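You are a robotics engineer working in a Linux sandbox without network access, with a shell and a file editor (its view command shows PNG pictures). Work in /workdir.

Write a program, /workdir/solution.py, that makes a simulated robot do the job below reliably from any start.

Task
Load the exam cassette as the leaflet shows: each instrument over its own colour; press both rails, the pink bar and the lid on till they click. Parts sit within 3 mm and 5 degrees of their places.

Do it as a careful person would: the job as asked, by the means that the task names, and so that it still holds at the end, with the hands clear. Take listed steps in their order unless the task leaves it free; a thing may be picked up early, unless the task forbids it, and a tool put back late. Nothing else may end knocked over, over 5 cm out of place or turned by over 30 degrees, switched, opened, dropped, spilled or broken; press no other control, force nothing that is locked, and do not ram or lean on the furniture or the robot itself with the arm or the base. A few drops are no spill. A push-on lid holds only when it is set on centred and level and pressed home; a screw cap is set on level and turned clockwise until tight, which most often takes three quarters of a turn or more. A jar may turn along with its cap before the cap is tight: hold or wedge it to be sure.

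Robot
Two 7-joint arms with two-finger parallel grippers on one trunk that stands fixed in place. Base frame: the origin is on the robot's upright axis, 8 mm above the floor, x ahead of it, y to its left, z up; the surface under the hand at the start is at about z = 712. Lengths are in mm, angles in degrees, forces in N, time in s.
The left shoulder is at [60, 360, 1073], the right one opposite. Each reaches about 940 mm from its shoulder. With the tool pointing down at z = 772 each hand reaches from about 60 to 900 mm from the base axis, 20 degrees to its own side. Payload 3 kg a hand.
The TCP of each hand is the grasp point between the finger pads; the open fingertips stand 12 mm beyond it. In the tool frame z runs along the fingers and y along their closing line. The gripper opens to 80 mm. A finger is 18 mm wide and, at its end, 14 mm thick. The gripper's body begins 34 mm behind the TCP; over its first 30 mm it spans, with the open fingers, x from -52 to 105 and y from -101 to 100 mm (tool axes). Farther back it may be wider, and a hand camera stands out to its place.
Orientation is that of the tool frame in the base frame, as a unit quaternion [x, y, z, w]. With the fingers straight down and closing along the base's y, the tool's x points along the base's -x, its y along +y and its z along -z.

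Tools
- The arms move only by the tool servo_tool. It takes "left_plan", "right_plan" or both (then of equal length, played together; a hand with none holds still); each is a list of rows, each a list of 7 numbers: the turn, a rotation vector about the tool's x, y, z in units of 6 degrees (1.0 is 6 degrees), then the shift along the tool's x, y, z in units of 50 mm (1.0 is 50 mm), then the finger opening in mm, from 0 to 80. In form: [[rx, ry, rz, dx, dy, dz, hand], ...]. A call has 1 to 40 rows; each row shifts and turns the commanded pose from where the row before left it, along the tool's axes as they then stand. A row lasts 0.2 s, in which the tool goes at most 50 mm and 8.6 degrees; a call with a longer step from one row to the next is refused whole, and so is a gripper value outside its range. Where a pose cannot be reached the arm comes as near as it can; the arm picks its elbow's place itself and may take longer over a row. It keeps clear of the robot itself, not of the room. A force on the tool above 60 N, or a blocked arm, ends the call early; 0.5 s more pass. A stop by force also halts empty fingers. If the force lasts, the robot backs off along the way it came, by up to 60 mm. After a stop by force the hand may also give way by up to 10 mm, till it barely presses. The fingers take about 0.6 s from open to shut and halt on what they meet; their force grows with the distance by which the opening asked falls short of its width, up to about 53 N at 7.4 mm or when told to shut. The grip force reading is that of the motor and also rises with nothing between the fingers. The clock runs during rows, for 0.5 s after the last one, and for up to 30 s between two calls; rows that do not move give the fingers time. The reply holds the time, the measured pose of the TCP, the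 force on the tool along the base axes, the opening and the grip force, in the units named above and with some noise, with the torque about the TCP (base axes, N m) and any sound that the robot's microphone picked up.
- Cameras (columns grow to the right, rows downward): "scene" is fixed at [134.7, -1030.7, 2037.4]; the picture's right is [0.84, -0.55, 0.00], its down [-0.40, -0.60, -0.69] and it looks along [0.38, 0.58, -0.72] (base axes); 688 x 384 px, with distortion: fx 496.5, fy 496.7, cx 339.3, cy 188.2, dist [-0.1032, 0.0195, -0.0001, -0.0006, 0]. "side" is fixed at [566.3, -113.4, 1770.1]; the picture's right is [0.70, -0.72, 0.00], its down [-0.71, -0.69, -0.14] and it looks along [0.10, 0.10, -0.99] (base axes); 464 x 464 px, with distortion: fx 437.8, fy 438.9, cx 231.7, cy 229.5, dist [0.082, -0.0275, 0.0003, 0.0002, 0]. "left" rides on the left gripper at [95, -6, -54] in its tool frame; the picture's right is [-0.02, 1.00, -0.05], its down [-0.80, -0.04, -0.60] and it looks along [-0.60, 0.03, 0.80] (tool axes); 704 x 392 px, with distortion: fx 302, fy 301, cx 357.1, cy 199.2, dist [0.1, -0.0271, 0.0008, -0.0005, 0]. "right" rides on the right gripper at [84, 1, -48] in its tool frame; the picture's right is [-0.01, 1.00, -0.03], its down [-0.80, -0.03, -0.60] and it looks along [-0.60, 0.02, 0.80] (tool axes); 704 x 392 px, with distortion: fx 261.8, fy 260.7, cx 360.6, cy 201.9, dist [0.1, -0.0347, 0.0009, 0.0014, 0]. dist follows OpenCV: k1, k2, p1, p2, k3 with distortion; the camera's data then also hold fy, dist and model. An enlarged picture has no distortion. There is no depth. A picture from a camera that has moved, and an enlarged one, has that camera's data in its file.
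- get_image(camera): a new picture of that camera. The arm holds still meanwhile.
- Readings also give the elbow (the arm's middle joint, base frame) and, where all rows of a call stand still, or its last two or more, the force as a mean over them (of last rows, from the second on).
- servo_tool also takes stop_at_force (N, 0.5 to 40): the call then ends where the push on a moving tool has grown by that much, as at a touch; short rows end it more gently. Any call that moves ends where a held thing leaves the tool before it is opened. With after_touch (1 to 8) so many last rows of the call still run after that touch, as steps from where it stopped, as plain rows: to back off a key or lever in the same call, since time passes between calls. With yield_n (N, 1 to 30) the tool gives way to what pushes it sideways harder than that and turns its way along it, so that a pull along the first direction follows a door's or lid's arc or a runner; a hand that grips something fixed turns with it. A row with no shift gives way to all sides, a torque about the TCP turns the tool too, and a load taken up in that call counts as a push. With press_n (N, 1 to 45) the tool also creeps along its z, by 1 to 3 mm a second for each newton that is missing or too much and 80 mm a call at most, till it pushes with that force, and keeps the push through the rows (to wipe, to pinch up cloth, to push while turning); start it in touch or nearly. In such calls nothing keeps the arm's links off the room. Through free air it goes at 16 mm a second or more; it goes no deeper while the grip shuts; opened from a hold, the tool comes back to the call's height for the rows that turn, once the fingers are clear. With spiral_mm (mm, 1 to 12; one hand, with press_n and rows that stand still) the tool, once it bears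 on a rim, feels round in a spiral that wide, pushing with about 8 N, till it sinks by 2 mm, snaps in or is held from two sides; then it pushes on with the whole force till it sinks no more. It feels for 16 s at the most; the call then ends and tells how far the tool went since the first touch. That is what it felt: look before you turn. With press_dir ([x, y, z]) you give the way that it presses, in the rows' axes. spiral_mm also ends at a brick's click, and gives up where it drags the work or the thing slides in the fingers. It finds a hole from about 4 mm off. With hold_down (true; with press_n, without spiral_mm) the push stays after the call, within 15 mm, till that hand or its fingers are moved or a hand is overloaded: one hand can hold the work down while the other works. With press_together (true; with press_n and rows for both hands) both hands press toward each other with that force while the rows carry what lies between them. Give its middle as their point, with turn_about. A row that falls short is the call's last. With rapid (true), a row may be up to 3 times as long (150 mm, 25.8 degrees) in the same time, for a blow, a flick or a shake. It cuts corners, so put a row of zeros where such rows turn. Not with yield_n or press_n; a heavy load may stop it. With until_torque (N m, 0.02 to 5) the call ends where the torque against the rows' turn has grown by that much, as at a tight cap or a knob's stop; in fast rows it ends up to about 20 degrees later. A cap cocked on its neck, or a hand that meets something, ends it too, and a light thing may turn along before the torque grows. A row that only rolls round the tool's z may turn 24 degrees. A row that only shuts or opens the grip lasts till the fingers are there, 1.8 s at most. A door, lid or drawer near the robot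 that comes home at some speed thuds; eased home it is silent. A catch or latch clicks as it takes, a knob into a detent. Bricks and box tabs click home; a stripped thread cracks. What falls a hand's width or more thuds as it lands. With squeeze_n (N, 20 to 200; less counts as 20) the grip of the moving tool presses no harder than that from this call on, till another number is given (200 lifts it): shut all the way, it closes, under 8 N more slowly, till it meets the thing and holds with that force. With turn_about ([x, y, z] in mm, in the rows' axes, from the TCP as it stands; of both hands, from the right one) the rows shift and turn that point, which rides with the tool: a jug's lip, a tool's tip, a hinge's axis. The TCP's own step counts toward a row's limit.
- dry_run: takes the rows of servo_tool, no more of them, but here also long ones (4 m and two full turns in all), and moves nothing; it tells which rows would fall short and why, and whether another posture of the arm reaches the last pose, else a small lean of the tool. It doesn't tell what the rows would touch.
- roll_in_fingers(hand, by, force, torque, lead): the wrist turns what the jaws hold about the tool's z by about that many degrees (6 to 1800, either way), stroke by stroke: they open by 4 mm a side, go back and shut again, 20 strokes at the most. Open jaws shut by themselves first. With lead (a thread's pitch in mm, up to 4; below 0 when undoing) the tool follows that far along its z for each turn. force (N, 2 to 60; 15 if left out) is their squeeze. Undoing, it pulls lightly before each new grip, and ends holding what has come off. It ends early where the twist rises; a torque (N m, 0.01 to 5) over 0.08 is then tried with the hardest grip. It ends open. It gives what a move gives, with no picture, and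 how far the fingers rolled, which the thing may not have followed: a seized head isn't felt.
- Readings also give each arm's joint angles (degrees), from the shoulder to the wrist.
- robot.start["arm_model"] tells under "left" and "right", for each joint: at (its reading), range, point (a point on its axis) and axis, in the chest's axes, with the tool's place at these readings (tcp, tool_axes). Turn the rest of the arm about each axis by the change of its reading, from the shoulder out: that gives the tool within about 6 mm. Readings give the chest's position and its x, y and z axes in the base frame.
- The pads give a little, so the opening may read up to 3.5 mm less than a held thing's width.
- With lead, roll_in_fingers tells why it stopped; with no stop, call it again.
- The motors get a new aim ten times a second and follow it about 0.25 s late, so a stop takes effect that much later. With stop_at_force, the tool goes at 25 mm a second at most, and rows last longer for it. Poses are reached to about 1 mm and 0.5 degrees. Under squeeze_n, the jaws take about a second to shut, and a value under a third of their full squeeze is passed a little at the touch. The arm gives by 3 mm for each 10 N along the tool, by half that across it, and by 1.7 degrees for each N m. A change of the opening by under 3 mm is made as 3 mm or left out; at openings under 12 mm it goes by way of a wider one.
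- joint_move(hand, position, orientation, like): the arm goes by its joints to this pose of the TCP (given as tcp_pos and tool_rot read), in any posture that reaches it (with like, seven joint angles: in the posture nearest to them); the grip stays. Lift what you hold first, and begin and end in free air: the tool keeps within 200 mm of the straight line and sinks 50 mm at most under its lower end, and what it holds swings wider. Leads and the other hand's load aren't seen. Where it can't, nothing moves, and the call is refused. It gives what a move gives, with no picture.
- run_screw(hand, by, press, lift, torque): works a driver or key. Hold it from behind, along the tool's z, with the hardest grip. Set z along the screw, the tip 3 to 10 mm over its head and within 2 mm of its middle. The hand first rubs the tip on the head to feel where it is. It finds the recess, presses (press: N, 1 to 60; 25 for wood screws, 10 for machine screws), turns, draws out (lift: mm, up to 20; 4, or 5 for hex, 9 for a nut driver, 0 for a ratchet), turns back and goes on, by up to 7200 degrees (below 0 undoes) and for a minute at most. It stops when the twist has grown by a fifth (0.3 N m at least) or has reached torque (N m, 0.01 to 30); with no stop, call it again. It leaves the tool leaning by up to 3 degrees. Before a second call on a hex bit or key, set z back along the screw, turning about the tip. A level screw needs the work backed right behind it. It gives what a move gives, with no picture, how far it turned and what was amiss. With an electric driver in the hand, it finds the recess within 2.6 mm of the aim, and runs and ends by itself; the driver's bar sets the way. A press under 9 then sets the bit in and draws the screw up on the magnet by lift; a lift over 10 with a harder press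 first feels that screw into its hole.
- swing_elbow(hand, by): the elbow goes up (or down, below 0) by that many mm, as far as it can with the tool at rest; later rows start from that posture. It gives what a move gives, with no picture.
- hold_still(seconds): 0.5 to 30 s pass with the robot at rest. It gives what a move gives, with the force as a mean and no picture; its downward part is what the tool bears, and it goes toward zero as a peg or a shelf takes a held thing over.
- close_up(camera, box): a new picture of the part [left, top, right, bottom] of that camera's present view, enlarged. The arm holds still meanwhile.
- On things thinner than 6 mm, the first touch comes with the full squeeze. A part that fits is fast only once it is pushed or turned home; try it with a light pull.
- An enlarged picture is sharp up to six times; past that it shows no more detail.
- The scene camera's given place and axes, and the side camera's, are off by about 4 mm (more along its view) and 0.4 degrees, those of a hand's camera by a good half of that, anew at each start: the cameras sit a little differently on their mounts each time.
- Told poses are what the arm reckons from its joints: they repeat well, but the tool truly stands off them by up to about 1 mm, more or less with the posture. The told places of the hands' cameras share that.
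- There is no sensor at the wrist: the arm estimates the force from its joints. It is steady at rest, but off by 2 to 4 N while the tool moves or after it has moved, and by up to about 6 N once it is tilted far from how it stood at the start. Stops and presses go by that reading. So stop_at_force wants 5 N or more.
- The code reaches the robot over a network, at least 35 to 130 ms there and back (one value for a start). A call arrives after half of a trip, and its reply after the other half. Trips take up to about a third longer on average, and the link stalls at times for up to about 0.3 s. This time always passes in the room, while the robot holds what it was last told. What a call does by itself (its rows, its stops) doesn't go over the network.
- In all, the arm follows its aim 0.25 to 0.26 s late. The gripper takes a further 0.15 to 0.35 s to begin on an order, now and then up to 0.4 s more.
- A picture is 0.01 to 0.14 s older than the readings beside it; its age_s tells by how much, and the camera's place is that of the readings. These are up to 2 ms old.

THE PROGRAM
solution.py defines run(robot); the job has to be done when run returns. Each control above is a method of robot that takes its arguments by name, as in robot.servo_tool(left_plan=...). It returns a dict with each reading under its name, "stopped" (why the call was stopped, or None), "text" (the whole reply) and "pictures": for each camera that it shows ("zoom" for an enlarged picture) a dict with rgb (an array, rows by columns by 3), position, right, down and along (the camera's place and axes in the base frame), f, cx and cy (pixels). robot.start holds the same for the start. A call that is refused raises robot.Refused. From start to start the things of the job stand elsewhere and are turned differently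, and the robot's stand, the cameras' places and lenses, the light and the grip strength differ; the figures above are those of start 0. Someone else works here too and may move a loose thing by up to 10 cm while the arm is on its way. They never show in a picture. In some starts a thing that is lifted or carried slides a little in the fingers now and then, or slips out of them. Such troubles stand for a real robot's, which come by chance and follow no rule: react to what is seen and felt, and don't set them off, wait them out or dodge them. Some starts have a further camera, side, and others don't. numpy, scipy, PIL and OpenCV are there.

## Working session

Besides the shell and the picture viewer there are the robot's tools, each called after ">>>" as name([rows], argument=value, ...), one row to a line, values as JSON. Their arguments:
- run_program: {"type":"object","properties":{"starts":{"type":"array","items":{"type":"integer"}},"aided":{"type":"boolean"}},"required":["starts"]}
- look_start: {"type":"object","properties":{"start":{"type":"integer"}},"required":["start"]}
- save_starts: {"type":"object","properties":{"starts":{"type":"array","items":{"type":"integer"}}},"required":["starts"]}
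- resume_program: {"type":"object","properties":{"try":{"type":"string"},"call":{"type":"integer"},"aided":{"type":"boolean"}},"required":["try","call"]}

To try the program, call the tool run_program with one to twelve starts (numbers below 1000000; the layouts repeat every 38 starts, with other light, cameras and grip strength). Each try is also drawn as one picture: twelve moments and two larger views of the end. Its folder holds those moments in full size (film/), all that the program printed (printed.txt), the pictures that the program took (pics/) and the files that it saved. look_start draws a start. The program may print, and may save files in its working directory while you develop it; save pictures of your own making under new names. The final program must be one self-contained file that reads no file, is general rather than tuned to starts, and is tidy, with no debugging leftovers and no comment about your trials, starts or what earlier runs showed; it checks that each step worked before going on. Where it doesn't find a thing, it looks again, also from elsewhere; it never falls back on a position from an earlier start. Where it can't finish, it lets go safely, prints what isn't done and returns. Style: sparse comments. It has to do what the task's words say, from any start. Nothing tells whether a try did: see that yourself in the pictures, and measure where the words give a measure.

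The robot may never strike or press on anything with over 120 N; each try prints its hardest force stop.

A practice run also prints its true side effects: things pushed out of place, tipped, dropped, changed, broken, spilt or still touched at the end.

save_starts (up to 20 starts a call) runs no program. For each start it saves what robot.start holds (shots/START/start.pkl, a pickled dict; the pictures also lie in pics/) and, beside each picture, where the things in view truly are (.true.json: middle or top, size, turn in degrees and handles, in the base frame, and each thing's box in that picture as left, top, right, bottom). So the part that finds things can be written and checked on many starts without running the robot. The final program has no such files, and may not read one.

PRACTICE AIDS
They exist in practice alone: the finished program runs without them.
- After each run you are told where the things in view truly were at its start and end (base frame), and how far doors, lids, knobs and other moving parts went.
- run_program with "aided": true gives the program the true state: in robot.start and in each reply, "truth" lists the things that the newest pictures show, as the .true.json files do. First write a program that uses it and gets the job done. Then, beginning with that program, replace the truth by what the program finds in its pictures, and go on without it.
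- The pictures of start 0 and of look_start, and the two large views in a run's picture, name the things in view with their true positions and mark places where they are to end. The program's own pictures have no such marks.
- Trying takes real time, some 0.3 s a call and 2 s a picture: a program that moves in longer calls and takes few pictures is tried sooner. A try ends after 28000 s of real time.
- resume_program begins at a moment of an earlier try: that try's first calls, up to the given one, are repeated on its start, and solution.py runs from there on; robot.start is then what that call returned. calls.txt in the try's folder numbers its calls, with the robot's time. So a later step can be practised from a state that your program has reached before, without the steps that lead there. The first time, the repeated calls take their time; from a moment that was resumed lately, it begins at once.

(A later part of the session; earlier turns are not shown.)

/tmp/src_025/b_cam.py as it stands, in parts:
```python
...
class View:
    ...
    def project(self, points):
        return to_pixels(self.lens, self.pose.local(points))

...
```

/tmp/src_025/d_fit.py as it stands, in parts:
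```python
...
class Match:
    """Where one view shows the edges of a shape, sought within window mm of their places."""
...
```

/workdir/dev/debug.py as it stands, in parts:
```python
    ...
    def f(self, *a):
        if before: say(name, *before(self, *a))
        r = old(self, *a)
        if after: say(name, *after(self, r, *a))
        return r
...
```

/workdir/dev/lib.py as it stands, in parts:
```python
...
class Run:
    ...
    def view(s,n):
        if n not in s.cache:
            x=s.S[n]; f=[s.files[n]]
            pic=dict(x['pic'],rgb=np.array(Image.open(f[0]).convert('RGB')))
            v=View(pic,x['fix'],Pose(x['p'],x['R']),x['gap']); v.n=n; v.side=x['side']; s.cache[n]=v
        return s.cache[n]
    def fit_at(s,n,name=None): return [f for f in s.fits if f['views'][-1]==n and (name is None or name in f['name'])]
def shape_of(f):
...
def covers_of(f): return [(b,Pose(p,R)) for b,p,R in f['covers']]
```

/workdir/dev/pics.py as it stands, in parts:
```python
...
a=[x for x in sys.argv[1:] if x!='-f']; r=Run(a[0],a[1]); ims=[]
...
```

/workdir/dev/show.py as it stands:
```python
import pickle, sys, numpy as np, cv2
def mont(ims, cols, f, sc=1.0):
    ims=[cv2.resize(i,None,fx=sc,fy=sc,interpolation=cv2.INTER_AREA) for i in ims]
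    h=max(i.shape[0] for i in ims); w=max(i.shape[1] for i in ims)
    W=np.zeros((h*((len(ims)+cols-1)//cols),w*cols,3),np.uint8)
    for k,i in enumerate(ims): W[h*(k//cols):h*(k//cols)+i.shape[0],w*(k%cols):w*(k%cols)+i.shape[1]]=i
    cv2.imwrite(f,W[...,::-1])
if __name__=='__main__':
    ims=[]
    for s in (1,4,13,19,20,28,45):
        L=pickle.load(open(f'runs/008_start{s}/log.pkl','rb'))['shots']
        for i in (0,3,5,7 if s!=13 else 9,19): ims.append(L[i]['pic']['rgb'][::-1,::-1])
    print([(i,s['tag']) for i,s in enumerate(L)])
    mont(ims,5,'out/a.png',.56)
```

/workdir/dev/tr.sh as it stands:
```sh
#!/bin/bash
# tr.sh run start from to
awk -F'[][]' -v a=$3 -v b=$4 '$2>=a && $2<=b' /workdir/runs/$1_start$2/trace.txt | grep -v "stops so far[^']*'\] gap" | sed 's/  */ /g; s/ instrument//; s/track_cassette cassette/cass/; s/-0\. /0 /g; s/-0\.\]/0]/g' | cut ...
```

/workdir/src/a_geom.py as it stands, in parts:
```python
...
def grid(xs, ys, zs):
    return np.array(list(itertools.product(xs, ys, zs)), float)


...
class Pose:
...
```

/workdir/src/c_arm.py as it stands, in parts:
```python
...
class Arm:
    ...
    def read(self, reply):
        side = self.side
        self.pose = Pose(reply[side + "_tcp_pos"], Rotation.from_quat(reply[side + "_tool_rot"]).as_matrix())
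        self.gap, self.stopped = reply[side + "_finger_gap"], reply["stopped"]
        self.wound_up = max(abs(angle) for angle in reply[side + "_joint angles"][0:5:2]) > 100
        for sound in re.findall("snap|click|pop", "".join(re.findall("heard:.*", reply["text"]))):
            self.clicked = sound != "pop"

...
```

```bash
cd /workdir; export OMP_NUM_THREADS=1; python3 dev/rep.py 027 | cut -c1-150; dev/tr.sh 027 66 70 120 | grep -v fingers; echo; dev/tr.sh 027 38 390 430; echo;  dev/tr.sh 027 39 490 510
```

```text
== 027_start38
   [99] fit check_hold rail [98, 99] 0.90 x1 [-0.4 0. -0.6] [-2. -0. -0.3]
   [154] fit check_hold rail [154] 0.64 x30 [ 4.1 -0.4 -2. ] [-0.3 -1.6 0. ]
   [159] fit check_hold rail [159] 0.84 x1 [-3.3 0.4 2.3] [-0. 1.5 -0.2]
   [352] fit pick black instrument [352] 0.60 x1 [-0.1 0. 0. ] [ 0. 0. -0.6]
   [416] fit check_hold pink bar [416] 0.83 x5 [ 5.8 -0.1 -6.5] [ 0. -6.9 -0.1]
   [428] fit check_hold pink bar [428] 1.00 x9 [-7.2 -0. 6.9] [-0. 9.8 -0. ]
   [428] ## Stopped: row 1 steps farther than a row can; nothing moved. Not done: pink bar, lid.
   [431] fit check_hold pink bar [431] 0.76 x22 [ 0.2 -0. 2.7] [-0. 1.3 -0.1]
   [438] SCORE (522.9, 1, 'bar') (306.2, 1, 'rail') yaw 1 unseen 0 home [259.7 28.8]
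== 027_start39
   [117] feel right pick 5.2 STOP [ 0.3 -0.2 5.2]
   [239] fit inspect black instrument [237, 239] 0.54 x1 [-2.6 -0.8 3.3] [ 3.3 -0.3 -1.4]
   [312] fit inspect black instrument [310, 312] 0.58 x3 [-1.9 -0.1 1.9] [-8.5 -1.1 -1.5]
   [332] fit inspect black instrument [330, 332] 0.59 x3 [-2.2 0.2 2. ] [-8.3 -0.7 -1.4]
   [336] fit inspect black instrument [334, 336] 0.53 x3 [-0.2 3.5 -0.4] [-1.5 0.8 1.2]
   [340] fit inspect black instrument [338, 340] 0.26 x3 [ -12.7 -102.9 -32.5] [ 0. -0.3 -8.3]
   [346] fit inspect black instrument [344, 346] 0.33 x3 [ 29.8 -137.4 -8.9] [ -0.2 -0.4 -150.2]
   [364] fit inspect black instrument [362, 364] 0.56 x3 [-2.5 -0.1 1.8] [ 8.2 -0.9 -1.5]
   [368] fit inspect black instrument [366, 368] 0.51 x5 [-2.5 0.5 -5. ] [0.2 3.7 0.8]
   [372] fit inspect black instrument [370, 372] 0.07 x1 [-0.5 3.3 -1.3] [-0.3 0.6 0.8]
   [376] fit inspect black instrument [374, 376] 0.04 x1 [-0.4 -1.9 -0.2] [-0. 0.1 -0.1]
   [516] SCORE (296.5, 0, 'lid') (222.5, 0, 'bar') yaw 0 unseen 0 home [ -0.1 -120.7]
== 027_start51
   [107] feel right pick 5.5 STOP [ 0.4 -0.3 5.5]
   [217] fit inspect black instrument [215, 217] 0.55 x1 [-2.9 0.6 1.4] [ 6.9 -1.6 -0.7]
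   [291] fit inspect black instrument [289, 291] 0.66 x7 [-3. 0.3 1.2] [ 6.9 -1.7 0.1]
   [293] fit pick black instrument [293] 0.51 x1 [-0.5 0.6 0. ] [-0. -0. -1.]
   [298] slide check_hold black instrument [298] 2.2 0.57
   [323] slide check_hold white instrument [323] 2.2 0.52
   [355] fit pick pink bar [355] 0.09 x1 [-0.8 -0.2 -0. ] [ 0. 0. -0.]
   [355] ## Trying again: the pink bar is no longer where it was.
   [387] fit check_hold pink bar [387] 0.91 x1 [-0.3 0.1 0.6] [-0. 2. 0.1]
   [470] SCORE (1.6, 0, 'paddle') (1.3, 0, 'gauge') yaw 0 unseen 0 home [-1.9 -1.8]
== 027_start65
   [90] fit check_hold rail [89, 90] 0.78 x1 [-0.4 1.2 -1.9] [-0. 0.8 -0.2]
   [148] fit track_cassette cassette [146, 148] 0.85 x1 [-0.1 -4.2 -0. ] [ 0. -0. 0.]
   [174] fit inspect black instrument [172, 174] 0.60 x1 [-2.3 -1.1 2.3] [ 7.1 -1.1 -0.4]
   [300] fit pick black instrument [300] 0.71 x1 [2.1 0.5 0. ] [-0. 0. -0.5]
   [431] SCORE (2.6, 0, 'applicator') (2.5, 0, 'mirror') yaw 0 unseen 0 home [-2.9 -2.3]
== 027_start66
   [80] fit inspect black instrument [78, 80] 0.25 x1 [-0.2 -2.2 -1.7] [-0. -0.9 -6.5]
   [100] fit inspect black instrument [98, 100] 0.51 x1 [9. 1.3 6.5] [ 3.9 0.2 -7.1]
   [104] fit inspect black instrument [102, 104] 0.12 x5 [-0.9 0.2 -0.2] [-0.6 0.2 -0.4]
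   [108] fit inspect black instrument [106, 108] 0.52 x3 [-32.2 76.5 1.2] [ 4.9 -1.7 10.6]
   [112] slide bedded black instrument [110, 112] 2.8 0.30
   [112] fit inspect black instrument [110, 112] 0.66 x5 [-2.5 80.5 9.2] [ 6.1 -4.1 -81. ]
   [116] ## Stopped: the black instrument is out of reach. Not done: rail, rail, red instrument, orange instrument, yellow instrument, green instrumen
   [120] SCORE (685.3, 0, 'applicator') (646.2, 0, 'curette') yaw 4 unseen 0 home [269.5 30.2]
== 027_start73
   [203] fit inspect black instrument [201, 203] 0.49 x1 [-5. 1.5 3.4] [ 6.4 -1. -0.1]
   [282] fit inspect black instrument [280, 282] 0.56 x1 [-4.8 0.6 3.2] [ 7.4 -1. 0.8]
   [325] fit inspect black instrument [323, 325] 0.54 x5 [-4.1 1. 2. ] [ 8.2 -2. -0.9]
   [345] fit inspect black instrument [343, 345] 0.57 x5 [-3.2 -0.1 2.5] [-8.6 -0.8 -5.7]
   [353] fit inspect black instrument [351, 353] 0.56 x5 [-0.4 -1.1 0.8] [-3.2 -0.1 -0.7]
   [359] fit inspect black instrument [357, 359] 0.34 x3 [ 22.4 -134.6 -20.1] [ -9.6 5.2 -81.2]
   [381] fit inspect black instrument [379, 381] 0.53 x5 [5.4 0.7 2.7] [5.6 0.8 0.6]
   [385] fit inspect black instrument [383, 385] 0.34 x5 [2.6 1.7 3. ] [ 0.6 -0.6 0.9]
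   [389] fit inspect black instrument [387, 389] 0.10 x1 [-0.5 -0.2 -0.5] [ 0.5 -0.7 -1.8]
   [393] fit inspect black instrument [391, 393] 0.59 x5 [ 96.1 -62.5 -3.7] [-7.7 7.8 81.6]
   [413] fit inspect black instrument [411, 413] 0.57 x5 [ 0.4 -0.1 2.6] [ 8.5 1.4 -0.4]
   [607] SCORE (1.9, 0, 'mirror') (1.6, 0, 'packer') yaw 1 unseen 0 home [-0.5 -1.9]
[70] fit check_hold rail [70] 0.84 x1 [0.5 0.1 0.6] [-0.1 0.3 0.1]
[72] feel left put_down 5.7 STOP [0.7 0.5 5.7]
[72] let_go rail [-230.8 -172. 9.4] yaw 180 tilt 0
[74] fetch_cassette False [-0.3 -0.4 0. ] yaw 0 tilt 0
[76] fit cass [76] 0.99 x1 [ 0.3 -0.1 0. ] [0. 0. 0.]
[80] fit inspect black [78, 80] 0.25 x1 [-0.2 -2.2 -1.7] [0 -0.9 -6.5]
[100] fit inspect black [98, 100] 0.51 x1 [9. 1.3 6.5] [ 3.9 0.2 -7.1]
[104] fit inspect black [102, 104] 0.12 x5 [-0.9 0.2 -0.2] [-0.6 0.2 -0.4]
[108] fit inspect black [106, 108] 0.52 x3 [-32.2 76.5 1.2] [ 4.9 -1.7 10.6]
[112] fit cass [110, 112] 0.97 x1 [-1.1 0.7 0 ] [0 0. 0]
[112] slide bedded black [110, 112] 2.8 0.30
[112] fit inspect black [110, 112] 0.66 x5 [-2.5 80.5 9.2] [ 6.1 -4.1 -81. ]
[116] fit cass [114, 116] 0.97 x1 [ 0.9 -0.7 0 ] [0. 0. 0.]
[116] slide bedded black [114, 116] -0.2 0.28
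[116] set_aside black
[116] ## Stopped: the black is out of reach. Not done: rail, rail, red instrument, orange instrument, yellow instrument, green instrument, blue instru
[120] SCORE (685.3, 0, 'applicator') (646.2, 0, 'curette') yaw 4 unseen 0 home [269.5 30.2]

[395] fit cass [393, 395] 0.66 x1 [-0.2 0.8 0. ] [0 0 -0.2]
[395] slide bedded white [393, 395] -0.2 0.32
[395] seat_under white True [ 0. -0.2 0. ] [ 0. 0. 0]
[399] fit cass [397, 399] 0.66 x1 [ 0.4 -0.4 0 ] [0 0 -0.1]
[399] slide bedded red [397, 399] 0.0 0.23
[399] slide bedded orange [397, 399] 0.5 0.24
[399] slide bedded yellow [397, 399] -0.2 0.30
[399] slide bedded green [397, 399] 1.0 0.13
[403] fit cass [401, 403] 0.67 x1 [-0.1 0.3 0 ] [0 0 0.]
[403] slide bedded blue [401, 403] 0.8 0.19
[403] slide bedded purple [401, 403] 0.0 0.13
[403] slide bedded black [401, 403] -1.5 0.42
[403] slide bedded white [401, 403] 0.0 0.38
[409] fit inspect pink bar [407, 409] 1.00 x1 [-0.2 0.2 0 ] [0 0.4 0.1]
[409] seat_under pink bar False [-223.2 -39.5 -22.6] [ 0. 0 -0.1]
[409] pick pink bar [-223.7 -166.9 5.9] yaw 180 tilt 0 strain 0.0 left lean 0 yaw -76 at [-30.9 0. 9.7]
[411] fit pick pink bar [411] 0.99 x1 [-0.3 -0.1 0. ] [ 0. 0. 0]
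[413] feel left pick 0.1 [0 -0.2 0.1]
[414] fingers left 0 12.2 [-0.1 -0.1 0.1] [0. 0. 0.]
[416] fit check_hold pink bar [416] 0.83 x5 [ 5.8 -0.1 -6.5] [ 0. -6.9 -0.1]
[416] fit cass [416] 0.89 x1 [ 0.2 -0.3 0 ] [ 0. 0 0.]
[417] settle 1 0.02 -0.36 0.27 0.06
[418] feel left set_on 7.5 STOP [0.5 0. 7.5]
[420] fit check_hold pink bar [420] 0.82 x1 [ 0.1 0 -0.4] [ 0. -0.6 0 ]
[420] fit cass [420] 0.92 x1 [ 0.3 0 0 ] [ 0. 0 0.]
[421] settle 1 -0.18 0.34 -0.08 0.11
[422] feel left set_on 8.1 STOP [-0.1 0.4 8.1]
[424] fit check_hold pink bar [424] 0.76 x1 [ 1.1 0. -0.5] [ 0. -1.4 0.1]
[424] fit cass [424] 0.90 x1 [-0.4 -0.1 0 ] [ 0. 0 -0.1]
[425] settle 1 0.39 0.11 -0.55 -0.19
[426] feel left set_on 7.9 STOP [0. 0.4 7.9]
[428] fit check_hold pink bar [428] 1.00 x9 [-7.2 0 6.9] [0 9.8 0 ]
[428] fit cass [428] 0.88 x1 [-0.1 0. 0 ] [ 0. 0 0.]
[428] ## Stopped: row 1 steps farther than a row can; nothing moved. Not done: pink bar, lid.

[490] feel right set_on 4.3 STOP [0.2 0.8 4.3]
[491] press 12 0.0 False [-0.5, 0.6, 11.8]
[492] press 2 -0.1 False [0.6, -0.5, 2.9]
[493] let_go pink bar [ 0.6 -120.7 29.1] yaw 180 tilt 0
[494] fingers right 22.2 22.2 [ 0. 0.1 0 ] [0. 0. 0.]
[499] fit cass [497, 499] 0.70 x1 [ 0.1 0.2 0 ] [0 0 0.1]
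[499] fit inspect pink bar [497, 499] 0.78 x30 [7.9 0.3 5.5] [ 1.1 -4.2 0.3]
[499] seat_under pink bar False [-7.7 0.1 6.7] [ 1. -4.2 0 ]
[499] pick pink bar [ -7.3 -121. 34.6] yaw 180 tilt 4 strain 0.0 right lean 4 yaw 89 at [-30.2 0 9.7]
[501] fit pick pink bar [501] 0.99 x1 [-0.4 0.1 0 ] [0. 0. 0.]
[503] feel right pick -0.1 [ 0.1 0.5 -0.1]
[504] fingers right 0 12.2 [-0.1 0. 0. ] [0. 0. 0.]
[506] fit check_hold pink bar [506] 0.75 x20 [-7.7 -0.2 -9.2] [ 0. 8.9 -0.1]
[506] fit cass [506] 0.88 x1 [ 0.1 0.1 0 ] [ 0. 0. 0]
[506] ## Stopped: row 1 steps farther than a row can; nothing moved. Not done: pink bar, lid.
[508] fit check_hold pink bar [508] 0.79 x9 [9.5 0.1 5.8] [ 0 -10.1 0.2]
[510] feel right put_down 1.3 [-0.2 0.1 1.3]
[510] let_go pink bar [ 218.5 -127.3 1.1] yaw 180 tilt 1
```

```bash
cd /workdir; export OMP_NUM_THREADS=1; cat dev/pics.py dev/lib.py; rm -f out/a.png; python3 dev/pics.py 027 38 2 0.9 416 428 -f; cp out/a.png out/b.png; python3 dev/pics.py 027 39 2 0.9 488 497 499 506 -f; python3 -c "
import cv2,numpy as np
cv2.imwrite('out/a.png',np.vstack([cv2.imread('out/b.png'),cv2.imread('out/a.png')]))"; dev/tr.sh 027 39 478 490
```

```text
# pics.py run start cols scale n... [-f]: montage of shots, with fits drawn if -f
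from lib import *
a=[x for x in sys.argv[1:] if x!='-f']; r=Run(a[0],a[1]); ims=[]
for n in map(int,a[4:]):
    v=r.view(n); im=np.ascontiguousarray(v.lens['rgb'].copy())
    if '-f' in sys.argv:
        for f in r.fits:
            if n in f['views'] and f['pose']: im=draw(v,shape_of(f) if f['name']!='cassette' else None,Pose(*f['pose']),0.8,covers_of(f),im=im)
    cv2.putText(im,str(n),(5,20),0,.6,(255,0,0),2); ims.append(im)
mont(ims,int(a[2]),'/workdir/out/a.png',float(a[3]))
import glob, pickle, sys, json
exec(''.join(open(f).read() for f in sorted(glob.glob('/workdir/src/*.py'))))
from show import mont
def log(s, run='008'):
    return pickle.load(open(f'/workdir/runs/{run}_start{s}/log.pkl','rb'))
def views(L):
    fix={'left':np.zeros(6),'right':np.zeros(6)}
    V=[]
    for s in L['shots']:
        v=View(s['pic'],fix[s['side']],Pose(s['p'],s['R']),s['gap']); v.side=s['side']; v.tag=s['tag']; V.append(v)
    return V,fix
def truth(L,name): return [t for t in L['truth'] if name in t['name']]
np.set_printoptions(suppress=True,linewidth=200)
def rectv(v,o,ex,ey,xr,yr,s,g=10,gain=150):
    xs=np.arange(xr[0],xr[1],1/s); ys=np.arange(yr[1],yr[0],-1/s)
    A,B=np.meshgrid(xs,ys); im=np.clip(v.colour_at(o+A[...,None]*ex+B[...,None]*ey)*gain,0,255).astype(np.uint8)
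    if g:
        for x in range(int(np.ceil(xr[0]/g))*g,int(xr[1]),g):
            for y in range(int(np.ceil(yr[0]/g))*g,int(yr[1]),g):
                cv2.drawMarker(im,(int((x-xr[0])*s),int((yr[1]-y)*s)),(255,0,0),cv2.MARKER_CROSS,5)
            cv2.putText(im,str(x),(int((x-xr[0])*s)-10,12),0,.4,(255,255,0))
        for y in range(int(np.ceil(yr[0]/g))*g,int(yr[1]),g): cv2.putText(im,str(y),(0,int((yr[1]-y)*s)+4),0,.4,(255,255,0))
    return im
def calibrated(st):
    L=log(st); V,fix=views(L); res=pickle.load(open('/workdir/dev/ba1.pkl','rb'))
    for side in fix: fix[side][:]=res[st,side][0]
    _,p,R,k=res[st,'right']
    return L,V,Pose(p,R),(k+res[st,'left'][3])/2
def draw(v,shape=None,pose=None,window=1,covers=(),gain=150,im=None):
    if im is None: im=np.clip(v.rgb*gain,0,255).astype(np.uint8).copy()
    if shape is not None:
        m=Match(v,shape,pose,window,covers)
        if len(m.points):
            uv=v.project(pose(m.points))
            for a,b,f in zip(uv,m.target,m.found):
                cv2.circle(im,tuple((a*16).astype(int)),20,(255,255,0) if f else (255,0,0),-1,cv2.LINE_AA,4)
                if f: cv2.line(im,tuple((a*16).astype(int)),tuple((b*16).astype(int)),(255,0,255),1,cv2.LINE_AA,4)
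    return im
def shots(run):
    L=pickle.load(open(glob.glob(f'/workdir/runs/{run}*/log.pkl')[0],'rb')); V=[]
    for s in L['shots']:
        v=View(s['pic'],s['fix'],Pose(s['p'],s['R']),s['gap']); v.side=s['side']; v.tag=s['tag']; v.C=Pose(*s['C']); v.k=s['k']; V.append(v)
    return V
from PIL import Image
class Run:
    def __init__(s,run,st=None):
        s.dir=glob.glob(f'/workdir/runs/{run}_start{st if st is not None else "*"}')[0]
        s.L=pickle.load(open(s.dir+'/log.pkl','rb')); s.S={x['n']:x for x in s.L['shots']}; s.fits=s.L['fits']; s.cache={}
        fs=sorted([f for f in glob.glob(s.dir+'/pics/*.png') if '/000_' not in f],key=lambda f:int(f.split('/')[-1].split('_')[0]))
        if len(fs)!=len(s.S): print('pictures',len(fs),'shots',len(s.S))
        s.files=dict(zip(list(s.S)[::-1],fs[::-1]))
    def view(s,n):
        if n not in s.cache:
            x=s.S[n]; f=[s.files[n]]
            pic=dict(x['pic'],rgb=np.array(Image.open(f[0]).convert('RGB')))
            v=View(pic,x['fix'],Pose(x['p'],x['R']),x['gap']); v.n=n; v.side=x['side']; s.cache[n]=v
        return s.cache[n]
    def fit_at(s,n,name=None): return [f for f in s.fits if f['views'][-1]==n and (name is None or name in f['name'])]
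def shape_of(f):
    k=f['k']; n=f['name']
    if n=='rail': return Rail(k)
    if n=='pink bar': return Bar(k)
    if n=='lid': return Lid(k)
    if n=='cassette':
        c=Cassette(Pose(*f['starts'][0]),k,np.arange(8))
        for name,p,R in f['contents']:
            q=shape_of(dict(k=k,name=name)); q.seat=Pose(p,R); c.contents.append(q)
        return c
    col=n.split()[0]; return Instrument(k,col,SLOTS[list(COLOURS).index(col)])
def covers_of(f): return [(b,Pose(p,R)) for b,p,R in f['covers']]
pictures 127 shots 123
pictures 162 shots 158
[478] fit pick pink bar [478] 1.00 x1 [-0.4 -0.1 0. ] [0. 0. 0.]
[480] feel right pick 0.3 [-0.1 0.7 0.3]
[481] fingers right 0 12.2 [0. 0.1 0.1] [0. 0. 0.]
[483] fit check_hold pink bar [483] 0.75 x5 [-7.3 -0.1 -5.9] [0 7.2 -0.2]
[483] fit cass [483] 0.87 x1 [0 0. 0] [ 0. 0. 0]
[485] settle 2 -0.16 0.10 -0.25 0.04
[486] feel right set_on 7.9 STOP [-0.4 -0.2 7.9]
[488] fit check_hold pink bar [488] 0.86 x1 [-0.5 0. 0.9] [0 -3.5 0.1]
[488] fit cass [488] 0.93 x1 [0 0. 0] [0. 0. 0.]
[489] settle 1 0.30 0.08 0.40 0.39
[490] feel right set_on 4.3 STOP [0.2 0.8 4.3]
```

View /workdir/out/a.png

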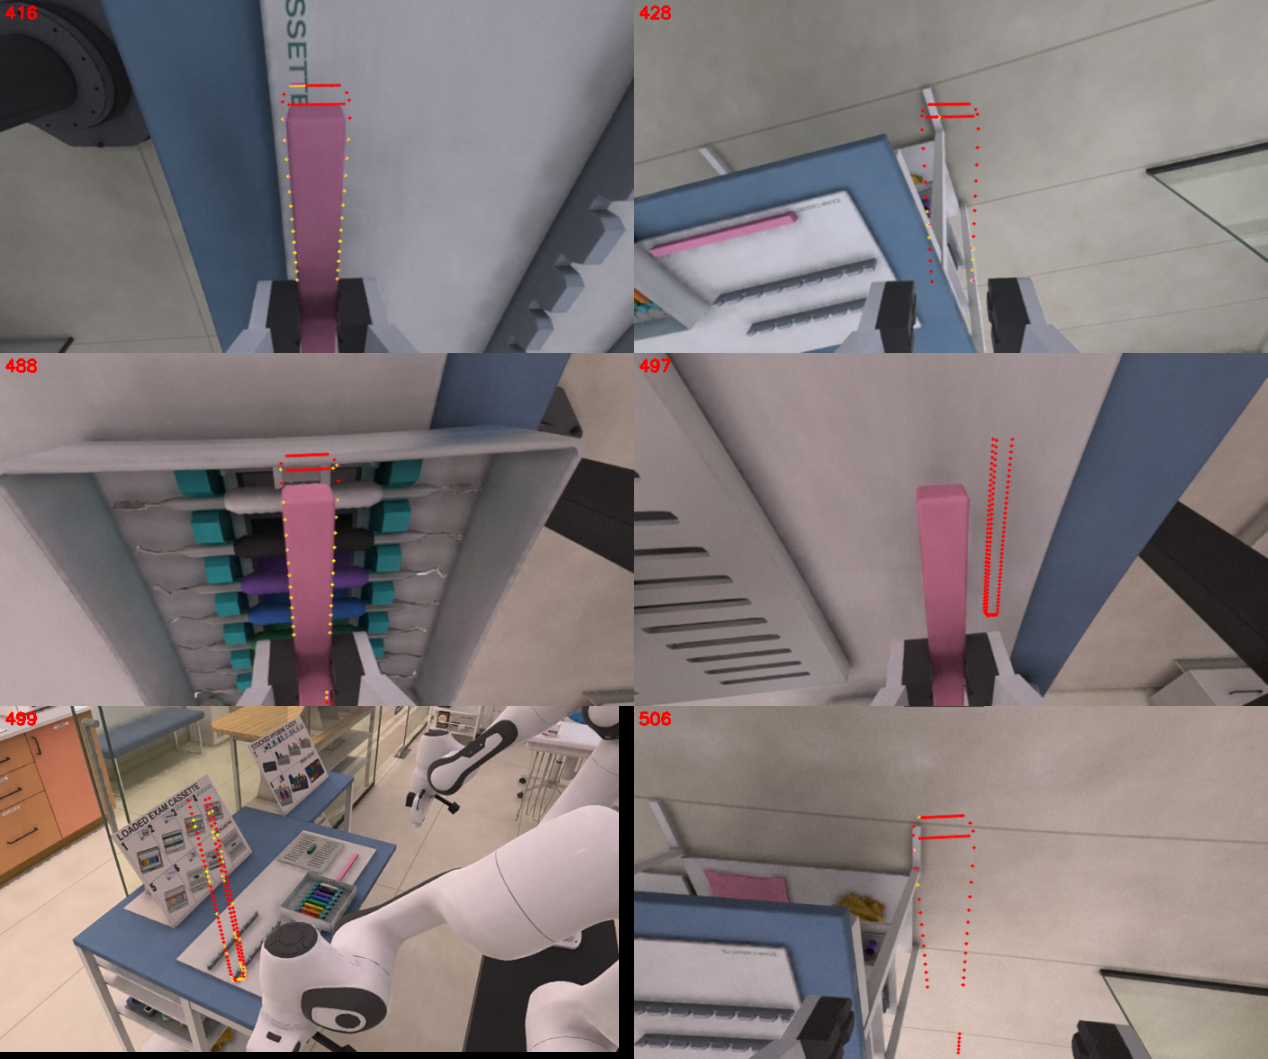

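```bash
cd /workdir; export OMP_NUM_THREADS=1; python3 - <<'E'
s=open('dev/lib.py').read()
s=s.replace("        if len(fs)!=len(s.S): print","        if 'SCORE' in open(s.dir+'/trace.txt').read(): fs=fs[:-len(glob.glob(s.dir+'/pics/000_*.png'))]\n        if len(fs)!=len(s.S): print")
open('dev/lib.py','w').write(s)
E
rm -f out/a.png; python3 dev/pics.py 027 38 2 0.9 416 428 -f; cp out/a.png out/b.png; python3 dev/pics.py 027 39 2 0.9 483 497 499 506 -f; python3 -c "
import cv2,numpy as np
cv2.imwrite('out/a.png',np.vstack([cv2.imread('out/b.png'),cv2.imread('out/a.png')]))"
```

```text
(no output)
```

View /workdir/out/a.png

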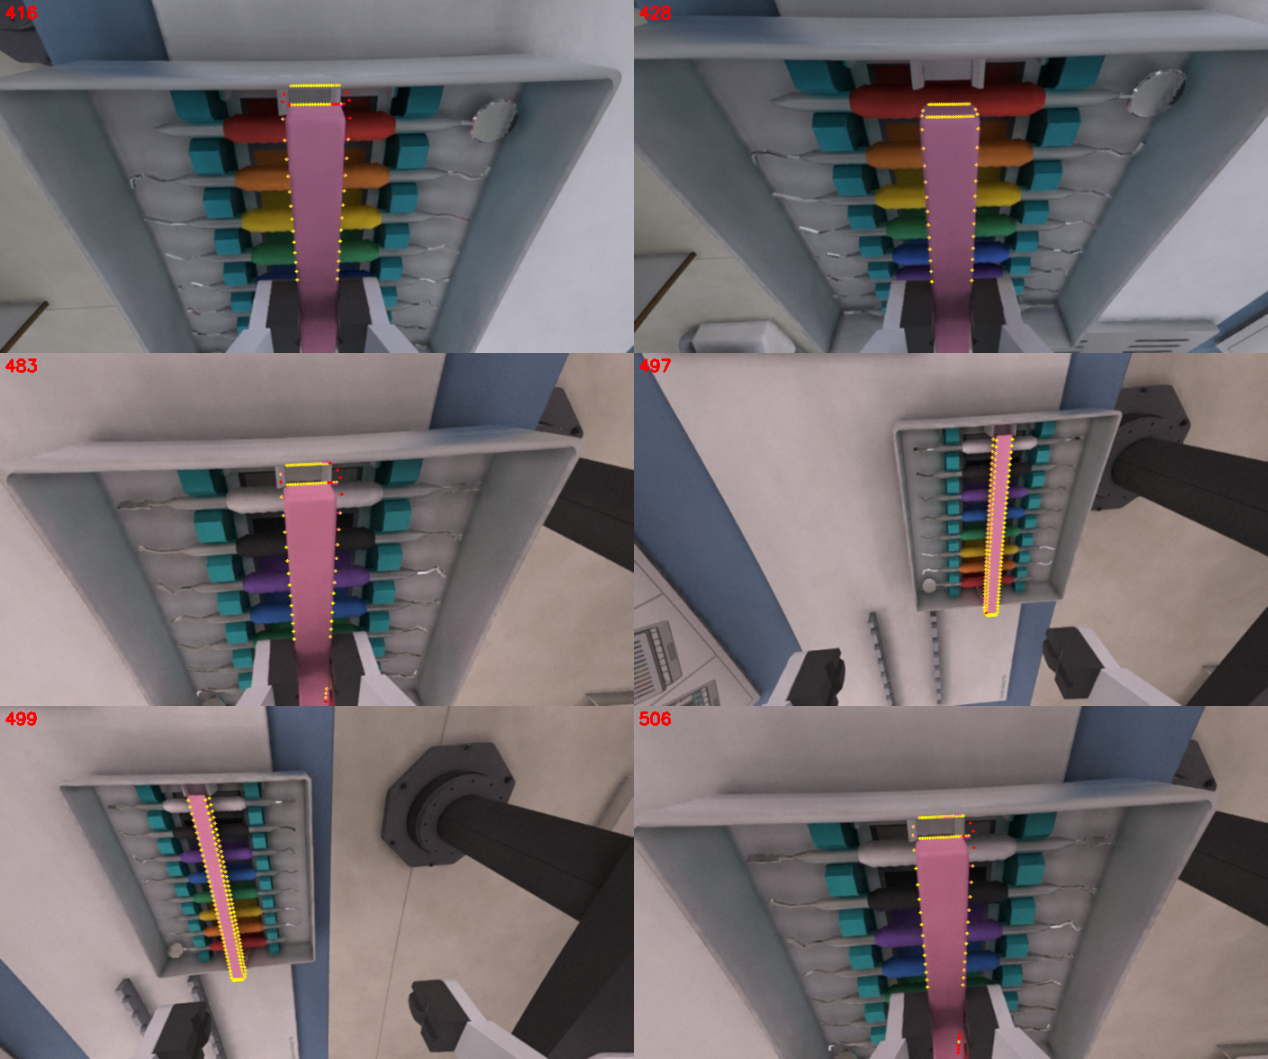

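```bash
cd /workdir/dev; export OMP_NUM_THREADS=1; cat > crop.py <<'E'
# crop.py name run:start:n ... : crops round the fitted part
from lib import *
ims=[]
for a in sys.argv[2:]:
    run,st,n=a.split(':'); r=Run(run,st); f=r.fit_at(int(n),sys.argv[1])[0]; sh=shape_of(f); P=Pose(*f['pose'])
    for m in f['views']:
        v=r.view(m); uv=v.project(P(grid(*[(-h-6,h+6) for h in sh.half]))); c=uv.mean(0); s=3.2
        M=np.array([[s,0,110-c[0]*s],[0,s,230-c[1]*s]]); im=cv2.warpAffine(np.clip(v.rgb**.6*230,0,255).astype(np.uint8),M,(220,460),flags=cv2.INTER_CUBIC)
        mt=Match(v,sh,P,.8,covers_of(f))
        for a_,b,ok in zip(v.project(P(mt.points)),mt.target,mt.found): cv2.circle(im,tuple((M@[*(b if ok else a_),1]).astype(int)),1,(255,255,0) if ok else (255,0,0),-1)
        cv2.putText(im,f'{st}:{m}',(5,20),0,.6,(255,0,0),2); ims.append(im)
mont(ims,6,'/workdir/out/a.png',1)
E
python3 crop.py black 027:39:332 027:73:325 027:73:353 027:51:291 027:66:108 027:65:174
```

```text
(no output)
```

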